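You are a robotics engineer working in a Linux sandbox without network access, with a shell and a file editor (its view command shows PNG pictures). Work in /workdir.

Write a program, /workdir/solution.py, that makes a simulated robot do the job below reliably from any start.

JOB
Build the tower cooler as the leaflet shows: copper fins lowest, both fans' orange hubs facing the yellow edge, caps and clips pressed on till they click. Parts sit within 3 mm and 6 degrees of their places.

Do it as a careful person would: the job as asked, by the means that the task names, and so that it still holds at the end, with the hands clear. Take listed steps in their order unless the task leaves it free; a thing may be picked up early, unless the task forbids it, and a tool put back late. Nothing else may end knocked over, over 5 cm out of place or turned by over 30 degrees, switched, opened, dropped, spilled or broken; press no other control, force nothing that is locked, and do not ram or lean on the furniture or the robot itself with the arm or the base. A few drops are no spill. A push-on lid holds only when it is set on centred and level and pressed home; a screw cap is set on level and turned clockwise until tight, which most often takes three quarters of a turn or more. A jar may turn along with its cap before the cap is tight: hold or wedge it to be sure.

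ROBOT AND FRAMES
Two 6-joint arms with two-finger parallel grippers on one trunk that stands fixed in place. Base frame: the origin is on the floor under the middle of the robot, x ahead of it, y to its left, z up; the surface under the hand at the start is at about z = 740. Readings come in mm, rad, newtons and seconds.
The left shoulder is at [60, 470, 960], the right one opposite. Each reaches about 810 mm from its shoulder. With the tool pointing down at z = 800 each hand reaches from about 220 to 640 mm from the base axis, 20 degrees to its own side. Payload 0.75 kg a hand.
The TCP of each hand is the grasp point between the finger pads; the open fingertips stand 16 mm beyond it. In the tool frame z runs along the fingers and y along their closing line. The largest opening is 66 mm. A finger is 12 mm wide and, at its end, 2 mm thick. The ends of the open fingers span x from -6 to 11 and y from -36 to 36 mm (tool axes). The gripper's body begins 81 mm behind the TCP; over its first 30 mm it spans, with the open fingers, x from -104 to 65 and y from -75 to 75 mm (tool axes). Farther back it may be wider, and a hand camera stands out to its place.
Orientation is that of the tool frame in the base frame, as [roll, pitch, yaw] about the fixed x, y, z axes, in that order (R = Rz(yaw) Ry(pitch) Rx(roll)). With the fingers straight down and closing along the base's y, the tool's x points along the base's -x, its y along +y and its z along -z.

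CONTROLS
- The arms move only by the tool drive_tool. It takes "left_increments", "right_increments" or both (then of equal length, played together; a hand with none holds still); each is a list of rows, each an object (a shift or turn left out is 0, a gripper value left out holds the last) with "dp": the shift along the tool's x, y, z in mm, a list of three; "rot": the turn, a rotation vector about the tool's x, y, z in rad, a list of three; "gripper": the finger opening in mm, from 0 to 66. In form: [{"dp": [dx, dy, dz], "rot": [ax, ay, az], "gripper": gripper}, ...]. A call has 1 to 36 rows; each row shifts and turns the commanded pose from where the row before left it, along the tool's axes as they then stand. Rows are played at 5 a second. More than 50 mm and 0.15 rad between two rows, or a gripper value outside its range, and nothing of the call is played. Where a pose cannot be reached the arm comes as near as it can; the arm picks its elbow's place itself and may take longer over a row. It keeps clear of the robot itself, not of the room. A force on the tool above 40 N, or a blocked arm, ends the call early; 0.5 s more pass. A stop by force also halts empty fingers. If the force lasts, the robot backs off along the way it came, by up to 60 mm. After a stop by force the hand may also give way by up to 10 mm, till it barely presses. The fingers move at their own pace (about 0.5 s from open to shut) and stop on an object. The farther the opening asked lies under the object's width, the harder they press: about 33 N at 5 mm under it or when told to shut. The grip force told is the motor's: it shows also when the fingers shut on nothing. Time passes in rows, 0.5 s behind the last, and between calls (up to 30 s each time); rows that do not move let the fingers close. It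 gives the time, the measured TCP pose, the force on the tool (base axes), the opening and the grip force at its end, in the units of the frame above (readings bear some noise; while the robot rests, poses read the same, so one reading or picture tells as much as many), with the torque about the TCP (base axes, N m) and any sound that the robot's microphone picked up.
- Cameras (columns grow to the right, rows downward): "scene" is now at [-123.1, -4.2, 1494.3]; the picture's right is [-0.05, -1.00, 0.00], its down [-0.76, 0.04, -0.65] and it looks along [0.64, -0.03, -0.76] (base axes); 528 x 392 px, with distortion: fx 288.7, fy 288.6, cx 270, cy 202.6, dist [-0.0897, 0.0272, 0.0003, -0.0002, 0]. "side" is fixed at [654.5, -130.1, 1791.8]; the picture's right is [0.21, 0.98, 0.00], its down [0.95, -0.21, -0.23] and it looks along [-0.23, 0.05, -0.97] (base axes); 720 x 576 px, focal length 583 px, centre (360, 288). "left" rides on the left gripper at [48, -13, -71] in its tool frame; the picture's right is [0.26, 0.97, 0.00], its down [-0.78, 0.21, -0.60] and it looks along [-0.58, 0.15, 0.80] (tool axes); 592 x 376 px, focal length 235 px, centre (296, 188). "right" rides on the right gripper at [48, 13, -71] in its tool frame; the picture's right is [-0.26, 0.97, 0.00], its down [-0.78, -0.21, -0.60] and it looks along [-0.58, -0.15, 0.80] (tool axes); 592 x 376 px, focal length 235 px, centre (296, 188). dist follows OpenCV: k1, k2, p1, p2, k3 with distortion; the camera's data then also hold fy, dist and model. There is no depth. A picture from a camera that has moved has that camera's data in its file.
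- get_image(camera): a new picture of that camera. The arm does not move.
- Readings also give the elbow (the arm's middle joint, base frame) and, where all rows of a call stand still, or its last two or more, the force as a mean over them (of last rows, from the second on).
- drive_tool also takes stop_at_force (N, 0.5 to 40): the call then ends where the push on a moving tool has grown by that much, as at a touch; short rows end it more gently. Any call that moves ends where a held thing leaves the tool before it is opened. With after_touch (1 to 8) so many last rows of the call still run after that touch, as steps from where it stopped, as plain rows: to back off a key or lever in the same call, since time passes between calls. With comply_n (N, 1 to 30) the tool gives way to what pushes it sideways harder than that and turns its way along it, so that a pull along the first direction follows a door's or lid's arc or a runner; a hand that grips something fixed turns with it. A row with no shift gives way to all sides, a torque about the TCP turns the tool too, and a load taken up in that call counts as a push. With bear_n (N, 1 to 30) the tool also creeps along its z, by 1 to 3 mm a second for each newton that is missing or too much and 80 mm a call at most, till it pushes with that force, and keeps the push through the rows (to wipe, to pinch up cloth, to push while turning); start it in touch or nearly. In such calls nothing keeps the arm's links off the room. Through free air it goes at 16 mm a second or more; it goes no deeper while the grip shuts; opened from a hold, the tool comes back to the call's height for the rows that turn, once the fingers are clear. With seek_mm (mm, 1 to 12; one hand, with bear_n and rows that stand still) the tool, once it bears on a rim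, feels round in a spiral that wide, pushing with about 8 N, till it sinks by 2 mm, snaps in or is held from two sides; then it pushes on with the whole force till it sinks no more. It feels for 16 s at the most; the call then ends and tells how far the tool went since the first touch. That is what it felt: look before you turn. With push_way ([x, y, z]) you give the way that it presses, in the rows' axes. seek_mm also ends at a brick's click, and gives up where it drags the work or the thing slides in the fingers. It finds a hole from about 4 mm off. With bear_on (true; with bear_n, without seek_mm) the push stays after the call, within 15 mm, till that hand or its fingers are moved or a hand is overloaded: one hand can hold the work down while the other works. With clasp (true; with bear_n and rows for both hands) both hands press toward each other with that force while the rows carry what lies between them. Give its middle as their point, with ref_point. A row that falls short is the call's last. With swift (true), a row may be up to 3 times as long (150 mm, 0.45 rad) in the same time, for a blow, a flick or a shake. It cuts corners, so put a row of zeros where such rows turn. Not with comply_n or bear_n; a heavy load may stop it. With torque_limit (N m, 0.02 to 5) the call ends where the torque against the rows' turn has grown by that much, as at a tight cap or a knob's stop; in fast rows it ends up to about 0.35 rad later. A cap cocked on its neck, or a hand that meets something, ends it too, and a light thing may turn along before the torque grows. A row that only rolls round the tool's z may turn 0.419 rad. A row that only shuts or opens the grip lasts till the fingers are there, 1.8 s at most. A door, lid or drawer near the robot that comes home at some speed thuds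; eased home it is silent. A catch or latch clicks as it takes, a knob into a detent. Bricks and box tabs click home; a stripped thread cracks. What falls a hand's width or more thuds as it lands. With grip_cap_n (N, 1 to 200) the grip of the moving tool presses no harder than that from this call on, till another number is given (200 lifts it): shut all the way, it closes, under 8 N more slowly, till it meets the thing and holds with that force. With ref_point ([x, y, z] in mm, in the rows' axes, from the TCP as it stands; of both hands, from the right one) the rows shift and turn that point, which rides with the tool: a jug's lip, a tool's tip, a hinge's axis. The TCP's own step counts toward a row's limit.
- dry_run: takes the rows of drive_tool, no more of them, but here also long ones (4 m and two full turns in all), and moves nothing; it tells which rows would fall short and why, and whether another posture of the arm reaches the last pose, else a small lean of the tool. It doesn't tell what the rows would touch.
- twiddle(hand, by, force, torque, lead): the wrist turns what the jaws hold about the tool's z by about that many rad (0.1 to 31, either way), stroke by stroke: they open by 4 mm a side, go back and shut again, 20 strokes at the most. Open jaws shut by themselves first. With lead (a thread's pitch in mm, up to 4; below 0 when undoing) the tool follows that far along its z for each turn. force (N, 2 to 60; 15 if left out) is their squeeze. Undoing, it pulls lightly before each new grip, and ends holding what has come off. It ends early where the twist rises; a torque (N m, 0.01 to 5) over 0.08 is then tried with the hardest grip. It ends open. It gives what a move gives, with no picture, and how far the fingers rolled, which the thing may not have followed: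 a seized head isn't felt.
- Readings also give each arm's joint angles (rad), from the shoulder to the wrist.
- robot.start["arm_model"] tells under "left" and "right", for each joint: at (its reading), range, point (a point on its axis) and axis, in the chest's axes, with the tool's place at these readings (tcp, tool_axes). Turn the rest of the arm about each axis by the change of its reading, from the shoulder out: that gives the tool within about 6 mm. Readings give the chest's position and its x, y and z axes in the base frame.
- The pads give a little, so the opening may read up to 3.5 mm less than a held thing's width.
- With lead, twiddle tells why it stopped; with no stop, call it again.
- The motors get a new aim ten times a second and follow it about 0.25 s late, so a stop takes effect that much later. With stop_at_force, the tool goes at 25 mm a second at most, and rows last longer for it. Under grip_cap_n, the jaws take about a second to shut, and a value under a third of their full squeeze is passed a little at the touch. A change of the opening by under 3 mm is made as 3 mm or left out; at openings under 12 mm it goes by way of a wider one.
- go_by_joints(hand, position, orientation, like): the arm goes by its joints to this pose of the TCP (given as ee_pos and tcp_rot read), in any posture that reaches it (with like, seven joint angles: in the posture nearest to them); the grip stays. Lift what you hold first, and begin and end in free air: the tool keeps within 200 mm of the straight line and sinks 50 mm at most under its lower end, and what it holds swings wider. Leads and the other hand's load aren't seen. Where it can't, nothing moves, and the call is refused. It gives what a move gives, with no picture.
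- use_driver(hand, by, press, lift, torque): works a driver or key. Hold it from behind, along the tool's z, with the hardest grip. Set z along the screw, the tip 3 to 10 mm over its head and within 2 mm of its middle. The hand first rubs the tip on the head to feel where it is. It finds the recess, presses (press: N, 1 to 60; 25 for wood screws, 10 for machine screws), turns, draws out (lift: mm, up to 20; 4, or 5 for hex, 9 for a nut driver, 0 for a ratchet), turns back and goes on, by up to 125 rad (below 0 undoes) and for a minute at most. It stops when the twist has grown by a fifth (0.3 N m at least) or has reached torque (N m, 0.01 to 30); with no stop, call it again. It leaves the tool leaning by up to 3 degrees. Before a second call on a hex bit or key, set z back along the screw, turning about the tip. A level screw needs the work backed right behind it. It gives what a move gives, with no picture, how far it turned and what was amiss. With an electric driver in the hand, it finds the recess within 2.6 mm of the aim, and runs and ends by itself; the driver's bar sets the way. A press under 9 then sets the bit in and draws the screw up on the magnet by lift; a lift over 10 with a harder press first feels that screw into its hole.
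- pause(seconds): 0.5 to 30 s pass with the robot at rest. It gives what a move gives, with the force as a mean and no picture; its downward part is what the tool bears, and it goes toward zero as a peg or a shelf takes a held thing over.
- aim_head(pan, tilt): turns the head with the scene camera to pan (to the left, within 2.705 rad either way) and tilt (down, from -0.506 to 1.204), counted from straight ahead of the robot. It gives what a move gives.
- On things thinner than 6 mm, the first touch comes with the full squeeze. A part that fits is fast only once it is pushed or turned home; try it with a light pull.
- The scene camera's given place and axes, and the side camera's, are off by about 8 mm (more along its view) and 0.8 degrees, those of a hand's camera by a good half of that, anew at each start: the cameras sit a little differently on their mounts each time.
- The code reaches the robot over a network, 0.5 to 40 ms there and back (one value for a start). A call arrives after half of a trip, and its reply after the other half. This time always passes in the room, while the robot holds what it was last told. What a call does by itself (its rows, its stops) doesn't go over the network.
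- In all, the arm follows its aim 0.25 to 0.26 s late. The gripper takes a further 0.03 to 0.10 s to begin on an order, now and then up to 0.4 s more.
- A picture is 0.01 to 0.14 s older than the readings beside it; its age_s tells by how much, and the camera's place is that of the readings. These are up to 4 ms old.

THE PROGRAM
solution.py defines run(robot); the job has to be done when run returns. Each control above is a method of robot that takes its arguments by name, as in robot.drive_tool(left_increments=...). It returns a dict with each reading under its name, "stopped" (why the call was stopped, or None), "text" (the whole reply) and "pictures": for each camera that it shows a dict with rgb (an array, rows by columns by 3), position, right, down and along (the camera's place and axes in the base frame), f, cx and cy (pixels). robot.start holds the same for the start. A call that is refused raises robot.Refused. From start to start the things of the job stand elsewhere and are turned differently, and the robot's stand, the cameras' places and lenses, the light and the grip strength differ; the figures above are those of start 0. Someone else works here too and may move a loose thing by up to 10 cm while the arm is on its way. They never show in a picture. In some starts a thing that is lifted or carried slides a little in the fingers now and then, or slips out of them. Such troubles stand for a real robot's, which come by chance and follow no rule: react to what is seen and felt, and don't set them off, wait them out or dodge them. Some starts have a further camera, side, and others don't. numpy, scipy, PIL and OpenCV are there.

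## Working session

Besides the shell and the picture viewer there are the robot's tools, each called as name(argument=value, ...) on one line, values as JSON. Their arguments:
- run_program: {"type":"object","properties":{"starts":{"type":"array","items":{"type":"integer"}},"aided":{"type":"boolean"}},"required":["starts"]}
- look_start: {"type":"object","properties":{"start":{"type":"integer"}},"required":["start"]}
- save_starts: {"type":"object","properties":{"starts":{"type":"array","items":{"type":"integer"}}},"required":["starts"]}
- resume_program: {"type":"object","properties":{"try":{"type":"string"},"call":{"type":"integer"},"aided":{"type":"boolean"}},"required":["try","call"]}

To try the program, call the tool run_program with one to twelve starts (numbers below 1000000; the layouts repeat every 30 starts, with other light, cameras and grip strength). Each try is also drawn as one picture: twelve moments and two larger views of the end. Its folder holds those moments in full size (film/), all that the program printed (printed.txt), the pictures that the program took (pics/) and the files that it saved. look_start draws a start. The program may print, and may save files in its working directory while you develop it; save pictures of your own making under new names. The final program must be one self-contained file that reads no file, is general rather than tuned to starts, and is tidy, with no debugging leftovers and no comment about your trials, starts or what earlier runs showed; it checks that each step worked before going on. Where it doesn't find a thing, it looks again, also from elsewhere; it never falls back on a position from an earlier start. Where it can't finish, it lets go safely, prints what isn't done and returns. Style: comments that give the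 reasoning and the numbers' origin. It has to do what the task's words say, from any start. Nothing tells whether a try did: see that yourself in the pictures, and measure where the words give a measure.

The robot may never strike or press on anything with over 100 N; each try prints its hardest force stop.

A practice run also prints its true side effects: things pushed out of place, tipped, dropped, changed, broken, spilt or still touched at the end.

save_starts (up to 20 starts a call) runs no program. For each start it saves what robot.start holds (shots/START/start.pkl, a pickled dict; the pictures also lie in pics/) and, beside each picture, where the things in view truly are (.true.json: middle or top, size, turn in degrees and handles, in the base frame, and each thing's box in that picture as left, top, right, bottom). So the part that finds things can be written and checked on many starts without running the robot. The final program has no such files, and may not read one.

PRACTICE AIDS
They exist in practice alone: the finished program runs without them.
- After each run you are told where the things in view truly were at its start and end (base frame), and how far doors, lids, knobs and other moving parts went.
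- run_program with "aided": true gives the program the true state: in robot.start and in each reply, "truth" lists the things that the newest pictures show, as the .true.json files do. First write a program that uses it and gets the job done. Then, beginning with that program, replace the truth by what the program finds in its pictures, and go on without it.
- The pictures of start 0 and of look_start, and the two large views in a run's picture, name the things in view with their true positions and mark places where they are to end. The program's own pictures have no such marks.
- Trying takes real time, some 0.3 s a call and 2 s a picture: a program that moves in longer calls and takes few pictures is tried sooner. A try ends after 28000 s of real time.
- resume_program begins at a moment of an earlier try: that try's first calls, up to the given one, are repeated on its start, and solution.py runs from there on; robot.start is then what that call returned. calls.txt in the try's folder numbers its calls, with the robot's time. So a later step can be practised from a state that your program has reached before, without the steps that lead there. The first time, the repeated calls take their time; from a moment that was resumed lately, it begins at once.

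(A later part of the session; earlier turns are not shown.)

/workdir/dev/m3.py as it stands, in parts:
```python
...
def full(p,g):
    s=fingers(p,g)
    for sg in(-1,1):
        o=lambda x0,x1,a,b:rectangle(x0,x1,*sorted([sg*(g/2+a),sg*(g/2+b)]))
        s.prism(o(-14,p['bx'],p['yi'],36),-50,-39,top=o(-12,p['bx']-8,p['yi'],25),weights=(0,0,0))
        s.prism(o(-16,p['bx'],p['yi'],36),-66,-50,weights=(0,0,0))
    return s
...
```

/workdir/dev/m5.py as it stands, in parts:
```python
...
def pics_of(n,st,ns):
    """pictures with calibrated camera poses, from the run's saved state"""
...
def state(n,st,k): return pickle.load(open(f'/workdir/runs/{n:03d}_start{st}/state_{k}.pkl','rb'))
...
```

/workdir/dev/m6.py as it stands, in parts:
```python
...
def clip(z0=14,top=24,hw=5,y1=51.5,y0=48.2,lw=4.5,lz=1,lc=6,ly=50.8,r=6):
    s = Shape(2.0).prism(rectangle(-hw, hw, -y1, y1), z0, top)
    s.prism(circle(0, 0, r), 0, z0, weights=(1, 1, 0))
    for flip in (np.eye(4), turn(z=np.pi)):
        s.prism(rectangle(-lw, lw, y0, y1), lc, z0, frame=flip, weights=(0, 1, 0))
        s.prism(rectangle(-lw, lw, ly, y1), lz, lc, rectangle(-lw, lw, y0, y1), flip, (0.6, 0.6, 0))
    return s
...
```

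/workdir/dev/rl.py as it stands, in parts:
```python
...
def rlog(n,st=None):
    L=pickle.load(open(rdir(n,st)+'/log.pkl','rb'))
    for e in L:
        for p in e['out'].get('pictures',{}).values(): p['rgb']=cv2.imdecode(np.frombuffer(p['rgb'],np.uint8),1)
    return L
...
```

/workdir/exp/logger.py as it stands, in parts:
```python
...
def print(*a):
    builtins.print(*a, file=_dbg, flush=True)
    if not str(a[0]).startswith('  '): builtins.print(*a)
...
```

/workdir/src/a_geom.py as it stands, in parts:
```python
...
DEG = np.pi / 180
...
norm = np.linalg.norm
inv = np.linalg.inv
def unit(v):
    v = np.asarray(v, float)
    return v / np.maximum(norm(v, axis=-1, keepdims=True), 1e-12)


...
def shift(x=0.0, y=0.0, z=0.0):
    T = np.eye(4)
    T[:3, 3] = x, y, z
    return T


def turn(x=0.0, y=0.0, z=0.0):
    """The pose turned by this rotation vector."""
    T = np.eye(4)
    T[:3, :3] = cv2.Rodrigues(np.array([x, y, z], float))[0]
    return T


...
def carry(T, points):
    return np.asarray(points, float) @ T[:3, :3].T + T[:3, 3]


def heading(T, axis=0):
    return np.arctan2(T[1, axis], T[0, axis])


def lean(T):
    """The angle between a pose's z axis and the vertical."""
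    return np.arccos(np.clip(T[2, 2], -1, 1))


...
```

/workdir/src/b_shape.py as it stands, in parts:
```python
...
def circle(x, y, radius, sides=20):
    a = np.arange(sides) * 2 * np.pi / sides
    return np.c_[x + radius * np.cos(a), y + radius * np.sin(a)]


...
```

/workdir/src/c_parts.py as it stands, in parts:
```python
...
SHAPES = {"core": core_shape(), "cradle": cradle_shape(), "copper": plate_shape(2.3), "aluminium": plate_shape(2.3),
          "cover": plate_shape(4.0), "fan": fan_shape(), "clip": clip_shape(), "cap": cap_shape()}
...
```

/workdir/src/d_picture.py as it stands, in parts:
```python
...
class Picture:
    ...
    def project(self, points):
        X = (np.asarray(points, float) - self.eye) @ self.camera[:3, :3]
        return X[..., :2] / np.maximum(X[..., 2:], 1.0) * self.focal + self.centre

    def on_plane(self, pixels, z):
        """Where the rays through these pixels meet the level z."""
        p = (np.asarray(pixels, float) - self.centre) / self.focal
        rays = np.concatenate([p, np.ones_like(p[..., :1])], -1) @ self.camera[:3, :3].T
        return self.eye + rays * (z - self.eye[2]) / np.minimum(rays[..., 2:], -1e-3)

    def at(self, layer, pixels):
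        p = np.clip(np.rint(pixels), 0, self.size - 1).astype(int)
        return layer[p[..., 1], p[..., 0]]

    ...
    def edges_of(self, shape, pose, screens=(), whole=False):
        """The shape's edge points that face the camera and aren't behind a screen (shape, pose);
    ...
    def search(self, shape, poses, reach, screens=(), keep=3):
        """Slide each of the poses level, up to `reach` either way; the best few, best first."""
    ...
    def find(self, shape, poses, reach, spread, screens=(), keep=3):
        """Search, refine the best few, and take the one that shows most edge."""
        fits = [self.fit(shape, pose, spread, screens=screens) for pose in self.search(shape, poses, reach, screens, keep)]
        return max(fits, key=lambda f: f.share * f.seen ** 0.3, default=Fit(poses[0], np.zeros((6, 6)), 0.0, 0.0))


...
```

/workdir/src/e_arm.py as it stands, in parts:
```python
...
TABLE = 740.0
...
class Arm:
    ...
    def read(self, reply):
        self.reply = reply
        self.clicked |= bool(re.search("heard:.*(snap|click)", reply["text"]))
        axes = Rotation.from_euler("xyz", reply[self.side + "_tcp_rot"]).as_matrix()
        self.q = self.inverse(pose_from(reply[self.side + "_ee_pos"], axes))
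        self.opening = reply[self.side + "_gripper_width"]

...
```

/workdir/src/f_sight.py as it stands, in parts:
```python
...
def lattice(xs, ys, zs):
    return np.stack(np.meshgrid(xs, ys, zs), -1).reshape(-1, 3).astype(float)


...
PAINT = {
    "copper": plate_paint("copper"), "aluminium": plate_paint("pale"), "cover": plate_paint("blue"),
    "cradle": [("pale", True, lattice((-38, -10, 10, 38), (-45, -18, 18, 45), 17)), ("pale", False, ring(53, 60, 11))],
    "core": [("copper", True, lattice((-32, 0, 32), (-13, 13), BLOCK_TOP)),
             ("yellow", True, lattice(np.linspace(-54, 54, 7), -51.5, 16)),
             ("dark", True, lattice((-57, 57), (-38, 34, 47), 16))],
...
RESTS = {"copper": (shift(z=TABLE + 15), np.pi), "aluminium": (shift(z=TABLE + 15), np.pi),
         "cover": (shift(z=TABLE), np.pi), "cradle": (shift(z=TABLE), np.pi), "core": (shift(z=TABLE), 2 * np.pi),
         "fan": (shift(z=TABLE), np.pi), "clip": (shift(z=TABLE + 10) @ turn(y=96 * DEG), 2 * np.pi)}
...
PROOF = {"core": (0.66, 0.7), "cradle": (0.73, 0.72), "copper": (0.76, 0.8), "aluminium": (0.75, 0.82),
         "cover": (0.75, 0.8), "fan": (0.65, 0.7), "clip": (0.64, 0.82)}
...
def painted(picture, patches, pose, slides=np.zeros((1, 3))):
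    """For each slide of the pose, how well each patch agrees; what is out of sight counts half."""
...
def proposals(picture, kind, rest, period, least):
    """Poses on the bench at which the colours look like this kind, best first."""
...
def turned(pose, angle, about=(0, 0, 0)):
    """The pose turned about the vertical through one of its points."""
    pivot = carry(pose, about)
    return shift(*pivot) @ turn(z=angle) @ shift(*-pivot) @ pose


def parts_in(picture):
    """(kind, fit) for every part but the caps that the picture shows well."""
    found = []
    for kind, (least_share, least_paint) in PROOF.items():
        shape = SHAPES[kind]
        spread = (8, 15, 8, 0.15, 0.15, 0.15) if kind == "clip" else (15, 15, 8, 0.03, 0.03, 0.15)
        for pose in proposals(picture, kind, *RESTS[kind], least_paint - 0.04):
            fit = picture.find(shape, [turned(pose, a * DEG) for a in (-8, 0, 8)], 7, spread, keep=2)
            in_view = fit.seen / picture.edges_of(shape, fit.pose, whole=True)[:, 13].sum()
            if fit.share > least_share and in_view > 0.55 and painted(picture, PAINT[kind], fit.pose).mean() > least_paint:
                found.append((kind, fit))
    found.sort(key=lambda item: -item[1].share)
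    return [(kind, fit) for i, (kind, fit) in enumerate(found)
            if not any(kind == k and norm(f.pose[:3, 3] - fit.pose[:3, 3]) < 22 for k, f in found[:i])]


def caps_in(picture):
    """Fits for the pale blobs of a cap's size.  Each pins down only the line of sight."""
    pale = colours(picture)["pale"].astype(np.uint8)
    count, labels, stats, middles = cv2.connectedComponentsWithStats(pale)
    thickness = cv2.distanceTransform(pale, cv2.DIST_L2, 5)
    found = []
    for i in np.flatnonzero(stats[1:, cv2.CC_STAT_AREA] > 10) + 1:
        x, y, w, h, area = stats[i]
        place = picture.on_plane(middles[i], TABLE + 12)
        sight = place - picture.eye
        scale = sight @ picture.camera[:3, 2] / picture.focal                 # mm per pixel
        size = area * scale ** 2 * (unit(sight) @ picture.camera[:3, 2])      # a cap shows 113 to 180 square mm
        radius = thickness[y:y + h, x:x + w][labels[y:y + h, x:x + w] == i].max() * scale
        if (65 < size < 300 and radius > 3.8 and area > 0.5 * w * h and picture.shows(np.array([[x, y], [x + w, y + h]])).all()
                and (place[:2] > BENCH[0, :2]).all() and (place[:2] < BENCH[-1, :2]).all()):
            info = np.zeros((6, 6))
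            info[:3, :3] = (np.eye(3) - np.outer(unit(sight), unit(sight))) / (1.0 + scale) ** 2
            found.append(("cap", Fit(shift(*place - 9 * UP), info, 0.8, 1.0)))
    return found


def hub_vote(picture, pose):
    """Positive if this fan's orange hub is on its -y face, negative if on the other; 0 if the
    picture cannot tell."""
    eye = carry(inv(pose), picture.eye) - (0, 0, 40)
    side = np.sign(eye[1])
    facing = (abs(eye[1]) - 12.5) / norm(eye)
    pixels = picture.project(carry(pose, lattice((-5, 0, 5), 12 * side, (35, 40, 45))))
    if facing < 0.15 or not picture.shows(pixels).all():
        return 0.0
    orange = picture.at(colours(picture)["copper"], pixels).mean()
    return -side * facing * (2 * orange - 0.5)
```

```bash
cd /workdir; python - <<'E'
def sub(f,a,b):
    s=open(f).read(); assert s.count(a)==1,(f,a,s.count(a)); open(f,'w').write(s.replace(a,b))
# ---------------- sight
f='src/f_sight.py'
s=open(f).read(); a=s.index('def parts_in'); b=s.index('def caps_in')
s=s[:a]+'''def parts_in(picture, kinds=PROOF, tumbled=False):
    """(kind, fit) for every part of these kinds that the picture shows well.  What has tumbled
    may lie higher or lower than usual, or lean on something."""
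    found = []
    for kind in kinds:
        shape, (least_share, least_paint) = SHAPES[kind], PROOF[kind]
        spread = (8, 15, 8, 0.15, 0.15, 0.15) if kind == "clip" else (15, 15, 8, 0.03, 0.03, 0.15)
        tilts = [np.eye(4)]
        if tumbled:
            spread, least_paint = (15, 15, 15, 0.25, 0.25, 0.25), least_paint - 0.08
            tilts += [turn(x=0.3), turn(x=-0.3), turn(y=0.25), turn(y=-0.25)]
        for pose in proposals(picture, kind, *RESTS[kind], least_paint - 0.04):
            fit = picture.find(shape, [turned(pose, a * DEG) @ tilt for a in (-8, 0, 8) for tilt in tilts], 7, spread, keep=1 + len(tilts))
            if tumbled:
                fit = picture.fit(shape, fit.pose, spread)
            in_view = fit.seen / picture.edges_of(shape, fit.pose, whole=True)[:, 13].sum()
            if fit.share > least_share and in_view > 0.55 and painted(picture, PAINT[kind], fit.pose).mean() > least_paint:
                found.append((kind, fit))
    found.sort(key=lambda item: -item[1].share)
    return [(kind, fit) for i, (kind, fit) in enumerate(found)
            if not any(kind == k and norm(f.pose[:3, 3] - fit.pose[:3, 3]) < 22 for k, f in found[:i])]


'''+s[b:]
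s=s.replace('''def hub_vote(''','''def cap_at(place, tilt, yaw=0.0):
    """A cap with its middle at this place: upright (tilt 0), on its side (90) or upside down (180)."""
    return shift(*place) @ turn(z=yaw) @ turn(y=tilt * DEG) @ shift(z=-6)


def cap_merit(picture, fit):
    """From above, a cap on its side is nearly a square.  But its highlights run along its
    axis, and its open end is dark."""
    pose, eye = fit.pose, carry(inv(fit.pose), picture.eye) - (0, 0, 6)
    facing = unit(eye)[2]
    grey = picture.image.sum(2)
    side = carry(pose, 6 * unit(eye * (1, 1, 0)) + lattice((-2, 0, 2), (-2, 0, 2), (3, 5, 7, 9)))
    axis = unit(picture.project(side[0] + pose[:3, 2]) - picture.project(side[0]))
    slopes = np.stack([picture.at(slope, picture.project(side)).sum(1) for slope in picture.slopes], 1)
    stripes = 1 - 2 * ((slopes @ axis) ** 2).sum() / ((slopes ** 2).sum() + 1) if abs(facing) < 0.7 else 0.0
    end = 12.3 * (facing > 0)
    centre = picture.at(grey, picture.project(carry(pose, lattice((-1, 1), (-1, 1), end)))).mean()
    rim = picture.at(grey, picture.project(carry(pose, np.c_[circle(0, 0, 4.4), np.full(20, end)]))).mean()
    hole = np.clip((0.85 - centre / (rim + 1)) / 0.15, -1, 1) if abs(facing) > 0.4 else 0.0
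    return fit.share + 0.12 * min(stripes, 0.3) - 0.1 * np.sign(facing) * hole


def cap_near(picture, expected, reach):
    """The fit of a cap near the expected one, however it lies."""
    shape, place, fits = SHAPES["cap"], carry(expected, (0, 0, 6)), []
    yaw = heading(expected, 1) - np.pi / 2
    for tilt, turns in ((0, 1), (180, 1), (90, 12)):
        spread = (8, 8, 8, 0.3 if tilt == 90 else 0.01, 0.01, 0.01)
        for pose in picture.search(shape, [cap_at(place, tilt, yaw + k * np.pi / 6) for k in range(turns)], reach, keep=1 + turns):
            fits.append(picture.fit(shape, pose, spread, (2.5, 1.5, 1.2)))
    fit = max(fits, key=lambda fit: cap_merit(picture, fit) + 0.06 * (fit.pose[:3, 2] @ expected[:3, 2] > 0.8))
    # So small a thing tells its distance badly, but it rests on the mat or on a plate 8 mm thick.
    place = carry(fit.pose, (0, 0, 6))
    height = min((TABLE + 6, TABLE + 14), key=lambda z: abs(z - place[2]))
    if place[2] < TABLE + 18:
        place = picture.on_plane(picture.project(place), height)
    tilt = 90 * round(lean(fit.pose) / (90 * DEG))
    return picture.fit(shape, cap_at(place, tilt, heading(fit.pose, 1) - np.pi / 2),
                       (0.3, 5, 5, 0.1, 0.01, 0.01) if tilt == 90 else (5, 5, 0.3, 0.01, 0.01, 0.01), (1.5, 1.2))


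def hub_vote(''')
open(f,'w').write(s)
E
cat > dev/m9.py <<'E'
exec(open('/workdir/dev/m5.py').read())
def show(p,T):
    t=time.time(); f=cap_near(p,T,10); return '%.0f a%.0f z%.1f s%.2f m%.2f %.1fs'%(lean(f.pose)/DEG,heading(f.pose,2)/DEG,carry(f.pose,(0,0,6))[2]-746,f.share,cap_merit(p,f),time.time()-t)
for st in (27,28):
    pics=pics_of(21,st,range(41,60)); T=min([T for k,T in state(21,st,40)['parts'] if k=='cap'],key=lambda T:norm(T[:2,3]-(385,-330)))
    for n,p in pics.items(): print(st,n,show(p,T))
ns=(256,258,305,307,352,354,390,392); pics=pics_of(20,16,ns)
for m in ns:
    T=min([T for kk,T in state(20,16,254)['parts'] if kk=='cap'],key=lambda T:norm(T[:2,3]-pics[(m+2) if m in(256,305,352,390) else m].tool[:2,3])); print(m,show(pics[m],T))
L=rlog(19,18); st=state(19,18,149)
E
python dev/m9.py
```

```text
27 42 90 a175 z0.1 s0.73 m0.76 0.2s
27 44 90 a176 z0.0 s0.75 m0.78 0.2s
27 46 90 a-6 z0.1 s0.65 m0.68 0.2s
27 48 89 a175 z0.1 s0.80 m0.84 0.2s
27 51 90 a-5 z-0.0 s0.68 m0.72 0.2s
28 42 89 a-70 z0.1 s0.74 m0.77 0.2s
28 44 90 a-71 z-0.0 s0.69 m0.73 0.2s
28 46 89 a-161 z8.0 s0.67 m0.64 0.2s
28 48 90 a-70 z0.1 s0.77 m0.81 0.2s
28 51 90 a-70 z0.1 s0.78 m0.82 0.2s
256 0 a66 z8.0 s0.85 m0.95 0.1s
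258 0 a34 z8.1 s0.88 m0.97 0.2s
305 0 a4 z0.0 s0.86 m0.96 0.1s
307 0 a5 z0.1 s0.84 m0.92 0.2s
352 0 a39 z0.0 s0.78 m0.88 0.1s
354 0 a20 z0.1 s0.86 m0.96 0.2s
390 0 a-1 z0.1 s0.82 m0.91 0.1s
392 0 a-21 z0.2 s0.88 m0.98 0.2s
```

```bash
cd /workdir; wc -l src/*.py
```

```text
   69 src/a_geom.py
   93 src/b_shape.py
  125 src/c_parts.py
  193 src/d_picture.py
  237 src/e_arm.py
  195 src/f_sight.py
  122 src/g_world.py
  158 src/h_bench.py
  163 src/i_plan.py
  129 src/j_skills.py
  130 src/k_site.py
  191 src/l_fitting.py
   25 src/m_job.py
 1830 total
```

```bash
cd /workdir; cat src/a_geom.py src/b_shape.py src/c_parts.py
```

```text
import collections
import copy
import functools
import re

import cv2
import numpy as np
from scipy.spatial.transform import Rotation

# ======================================================================================
# Geometry.  Lengths are in mm, angles in rad, and a pose is a 4 x 4 matrix.
# ======================================================================================
DEG = np.pi / 180
UP = np.array([0.0, 0.0, 1.0])
norm = np.linalg.norm
inv = np.linalg.inv


def unit(v):
    v = np.asarray(v, float)
    return v / np.maximum(norm(v, axis=-1, keepdims=True), 1e-12)


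def wrap(a, period=2 * np.pi):
    return (a + period / 2) % period - period / 2


def shift(x=0.0, y=0.0, z=0.0):
    T = np.eye(4)
    T[:3, 3] = x, y, z
    return T


def turn(x=0.0, y=0.0, z=0.0):
    """The pose turned by this rotation vector."""
    T = np.eye(4)
    T[:3, :3] = cv2.Rodrigues(np.array([x, y, z], float))[0]
    return T


def step(v):
    """The pose for a six-vector: a shift, then a rotation vector."""
    return shift(*v[:3]) @ turn(*v[3:])


def offset(A, B):
    """The six-vector that leads from pose A to pose B, in A's axes."""
    D = inv(A) @ B
    return np.r_[D[:3, 3], Rotation.from_matrix(D[:3, :3]).as_rotvec()]


def carry(T, points):
    return np.asarray(points, float) @ T[:3, :3].T + T[:3, 3]


def heading(T, axis=0):
    return np.arctan2(T[1, axis], T[0, axis])


def lean(T):
    """The angle between a pose's z axis and the vertical."""
    return np.arccos(np.clip(T[2, 2], -1, 1))


def level(T, z=None):
    """The same place and heading, standing upright (and at height z, if given)."""
    return shift(T[0, 3], T[1, 3], T[2, 3] if z is None else z) @ turn(z=heading(T))


# ======================================================================================
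# Shapes: convex solids, and points on their edges to look for in pictures.
# ======================================================================================
def rectangle(x0, x1, y0, y1, radius=0.0):
    if not radius:
        return np.array([[x1, y0], [x1, y1], [x0, y1], [x0, y0]], float)
    a = np.linspace(-90, 0, 4) * DEG
    corners = rectangle(x0 + radius, x1 - radius, y0 + radius, y1 - radius)
    return np.vstack([c + radius * np.c_[np.cos(a + k * np.pi / 2), np.sin(a + k * np.pi / 2)]
                      for k, c in enumerate(corners)])


def circle(x, y, radius, sides=20):
    a = np.arange(sides) * 2 * np.pi / sides
    return np.c_[x + radius * np.cos(a), y + radius * np.sin(a)]


class Shape:
    """A union of convex solids.  Each edge point has a place, a tangent, the normals of its
    two faces, a flag for a crease (else it shows only as an outline) and a weight."""

    def __init__(self, spacing=2.5):
        self.spacing = spacing
        self.solids = []
        self.edges = np.zeros((0, 14))

    def line(self, a, b, n1, n2, crease=True, weight=1.0):
        length = norm(b - a)
        n = int(length / self.spacing + 0.77) or 1
        at = a + np.outer((np.arange(n) + 0.5) / n, b - a)
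        rest = np.r_[unit(b - a), n1, n2, crease, weight * min(1.0, 2 * length / n / self.spacing)]
        if weight:
            self.edges = np.vstack([self.edges, np.c_[at, np.tile(rest, (n, 1))]])

    def prism(self, outline, z0, z1, top=None, frame=np.eye(4), weights=(1.0, 1.0, 1.0)):
        """A solid between two anticlockwise outlines; weights: lower rim, sides, upper rim."""
        n = len(outline)
        low = carry(frame, np.c_[outline, np.full(n, z0)])
        high = carry(frame, np.c_[outline if top is None else top, np.full(n, z1)])
        up = frame[:3, 2]
        sides = unit(np.cross(np.roll(low, -1, 0) - low, high - low))
        for i in range(n):
            j = (i + 1) % n
            self.line(low[i], low[j], sides[i], -up, weight=weights[0])
            self.line(low[i], high[i], sides[i - 1], sides[i], sides[i - 1] @ sides[i] < 0.8, weights[1])
            self.line(high[i], high[j], sides[i], up, weight=weights[2])
        normals = np.vstack([sides, up, -up])
        self.solids.append((normals, (normals * np.vstack([low, high[0], low[0]])).sum(1), np.vstack([low, high])))
        return self

    def mark(self, outline, z, frame=np.eye(4), weight=1.0):
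        """The rim of a hole or of a painted patch on a flat face."""
        at = carry(frame, np.c_[outline, np.full(len(outline), z)])
        for a, b in zip(at, np.roll(at, -1, 0)):
            self.line(a, b, frame[:3, 2], frame[:3, 2], weight=weight)
        return self

    def add(self, other, T=np.eye(4), weight=1.0):
        R = T[:3, :3]
        if weight:
            e = other.edges.copy()
            e[:, :12] = (e[:, :12].reshape(-1, 4, 3) @ R.T).reshape(-1, 12)
            e[:, :3] += T[:3, 3]
            e[:, 13] *= weight
            self.edges = np.vstack([self.edges, e])
        for normals, levels, corners in other.solids:
            self.solids.append((normals @ R.T, levels + normals @ R.T @ T[:3, 3], carry(T, corners)))
        return self

    def hides(self, eye, points, margin=-0.15):
        """Which points have a solid between them and the eye (solids grown by margin)."""
        hidden = np.zeros(len(points), bool)
        rays = points - eye
        for normals, levels, _ in self.solids:
            rate = rays @ normals.T
            t = (levels + margin - normals @ eye) / np.where(np.abs(rate) < 1e-9, 1e-9, rate)
            enter = np.where(rate < 0, t, 0).max(1)
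            leave = np.where(rate >= 0, t, 1).min(1)
            hidden |= enter < leave
        return hidden

    def depth(self, points):
        """About how far each point lies inside the shape; negative outside."""
        return np.max([(levels - points @ normals.T).min(1) for normals, levels, _ in self.solids], axis=0)

    def seen_from(self, eye):
        e = self.edges
        front1 = ((eye - e[:, :3]) * e[:, 6:9]).sum(1) > 0
        front2 = ((eye - e[:, :3]) * e[:, 9:12]).sum(1) > 0
        e = e[(front1 != front2) | (front1 & (e[:, 12] > 0))]
        return e[~self.hides(eye, e[:, :3])]


# ======================================================================================
# The parts.  Sizes were measured with the hand cameras.  Each origin is the middle of the
# underside; x is the plates' long way, and the yellow edge and the hubs face -y.
# ======================================================================================
PIPES = [(-17.0, -12.0), (17.0, -12.0), (-17.0, 12.0), (17.0, 12.0)]   # these take the caps
POSTS = [(-34.0, 0.0), (34.0, 0.0)]                                    # these take the clips
ROD_TOP = 112.0
BLOCK_TOP = 28.0        # the cradle sits on the core's copper block
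CRADLE_DECK = 16.0      # the fin packs sit on the cradle's deck
POCKET_FLOOR = 9.0
POCKET_Y = 35.0
PLATE = 8.0             # thickness of a fin pack and of the cover
LAYER = 8.45            # and their distance in the stack
STACK_TOP = BLOCK_TOP + CRADLE_DECK + 6 * LAYER + PLATE
FAN_FACE = shift(z=40) @ turn(x=90 * DEG)


def drilled(shape, z):
    for x, y in PIPES + POSTS:
        shape.mark(circle(x, y, 3.25, 12), z, weight=1.3)
    return shape


def core_shape():
    s = Shape(3.0).prism(rectangle(-64.8, 64.8, -55.1, 55.1), 0, 15.6, weights=(0.4, 0.4, 1))
    s.mark(rectangle(-60.4, 60.4, -55.3, -47.7), 16.1)
    s.prism(rectangle(-39.6, 39.6, -19.3, 19.3), 15.6, 28.3, weights=(0.3, 0.3, 1))
    for x0, x1 in ((-59.8, -41), (41, 59.8)):
        s.prism(rectangle(x0, x1, -11.8, 11.8), 15.6, 23.3, weights=(0, 0, 0.6))
    for x, y in PIPES + POSTS:
        s.prism(circle(x, y, 2.95, 12), 28.3, ROD_TOP - 2.2, weights=(0.5, 1, 0))
        s.prism(circle(x, y, 2.95, 12), ROD_TOP - 2.2, ROD_TOP, circle(x, y, 1.7, 12))
    return s


def cradle_shape():
    s = Shape(3.0).prism(rectangle(-44.1, 44.1, -51, 51), 0, POCKET_FLOOR, weights=(0.6, 0.6, 0))
    s.prism(rectangle(-44.1, 44.1, -22.1, 22.1, 2.2), POCKET_FLOOR, CRADLE_DECK, weights=(0.3, 0, 1))
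    for flip in (np.eye(4), turn(z=np.pi)):
        for wall, rim in (((-44.1, 44.1, 48.1, 51), (-44.1, 44.1, 49.6, 51)),
                          ((40.5, 44.1, 24.8, 48.1), (42.5, 44.1, 24.8, 48.1)),
                          ((-44.1, -40.5, 24.8, 48.1), (-44.1, -42.5, 24.8, 48.1))):
            s.prism(rectangle(*wall), POCKET_FLOOR, 17.5, frame=flip, weights=(0, 0, 0))
            s.prism(rectangle(*wall), 17.5, 22, rectangle(*rim), flip, weights=(0.3, 0, 0.3))
    return drilled(s, CRADLE_DECK)


def plate_shape(corner):
    return drilled(Shape().prism(rectangle(-40.05, 40.05, -22.05, 22.05, corner), 0, PLATE, weights=(0.5, 0.3, 1)), PLATE)


def fan_shape():
    s = Shape().prism(rectangle(-40, 40, -40, 40, 4), -12.5, 12.5, frame=FAN_FACE)
    for face in (FAN_FACE, FAN_FACE @ turn(y=np.pi)):
        s.mark(circle(0, 0, 38, 40), 12.5, face, 0.5)
    return s.mark(circle(0, 0, 13, 24), 12.5, FAN_FACE)


def clip_shape():
    s = Shape(2.0).prism(rectangle(-5, 5, -51.5, 51.5), 14.7, 24)
    s.prism(circle(0, 0, 5.9), 0, 14.7, weights=(1, 1, 0))
    for flip in (np.eye(4), turn(z=np.pi)):
        s.prism(rectangle(-5, 5, 48.2, 51.5), 5.2, 14.7, frame=flip, weights=(0, 1, 0))
        s.prism(rectangle(-5, 5, 50.8, 51.5), 1.4, 5.2, rectangle(-5, 5, 48.2, 51.5), flip, (0.6, 0.6, 0))
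    return s


def cap_shape():
    """The sides mirror whatever is around, so the flat top counts most."""
    s = Shape(1.2).prism(circle(0, 0, 6, 24), 0, 11, weights=(0.6, 0.6, 0))
    s.mark(circle(0, 0, 3.2, 12), 0, turn(x=np.pi))
    return s.prism(circle(0, 0, 6, 24), 11, 12.3, circle(0, 0, 5.05, 24), weights=(0.6, 0, 1))


SHAPES = {"core": core_shape(), "cradle": cradle_shape(), "copper": plate_shape(2.3), "aluminium": plate_shape(2.3),
          "cover": plate_shape(4.0), "fan": fan_shape(), "clip": clip_shape(), "cap": cap_shape()}

# The fingers are wedges that toe in by 6 degrees, so they hold with their tips.  The middle
# of the tips' edge lies beside the TCP.
TIP = np.array([3.6, 0.0, 15.4])


def finger_shape(opening):
    return fingers_at(round(2 * opening) / 2)


@functools.lru_cache(None)
def fingers_at(opening):
    s = Shape(3.0)
    for side in (-1, 1):
        def section(x0, x1, y0, y1):
            return rectangle(x0, x1, *sorted([side * (opening / 2 + y0), side * (opening / 2 + y1)]))
        s.prism(section(-28.4, 12.9, 5.7, 25.8), -55, 0, section(-4.95, 4.95, -0.07, 1.8),
                shift(*TIP) @ turn(y=-0.057), (0, 1, 1))
        s.prism(section(-16, 29.2, 5.7, 36), -48.6, -37.6, section(-14, 21.2, 5.7, 25), weights=(0, 0, 0))
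        s.prism(section(-18, 29.2, 5.7, 36), -64.6, -48.6, weights=(0, 0, 0))
    return s


def box_points(x0, x1, y0, y1, z0, z1):
    """Points about 10 mm apart on a box's faces."""
    ticks = [np.linspace(a, b, int((b - a) / 10) + 2) for a, b in ((x0, x1), (y0, y1), (z0, z1))]
    grid = np.stack(np.meshgrid(*ticks), -1).reshape(-1, 3)
    return grid[((grid == (x0, y0, z0)) | (grid == (x1, y1, z1))).any(1)]


# Behind the fingers: the rail, a pad on one side, the camera on the other, and the wrist.
HAND_BODY = np.vstack([box_points(-30, 28, -75, 75, -102, -78), box_points(-104, -40, -26, 26, -130, -86),
                       box_points(30, 68, -26, 26, -92, -64), box_points(-32, 32, -32, 32, -230, -110)])


def finger_points(opening):
    """Points on the fingers, closest together near the tips."""
    up = np.array([0, 2, 4, 7, 10, 14, 19, 25, 33, 44, 55, 66, 80, 93])[:, None, None]
    x = np.interp(up, (0, 55, 64, 80, 93), (-1.4, -22, -22, -22, -22)), np.interp(up, (0, 50, 64, 80), (8.6, 19, 29, 29))
    y = np.interp(up, (0, 55), (0, 5.7)), np.interp(up, (0, 55, 64), (1.9, 25.8, 30))
    grid = np.broadcast_arrays(x[0] + (x[1] - x[0]) * np.linspace(0, 1, 4)[:, None],
                               opening / 2 + y[0] + (y[1] - y[0]) * np.array([0, 1]), TIP[2] - up)
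    points = np.stack(grid, -1).reshape(-1, 3)
    return np.vstack([points, points * (1, -1, 1)])


def hand_points(opening):
    return np.vstack([finger_points(opening), HAND_BODY])
```

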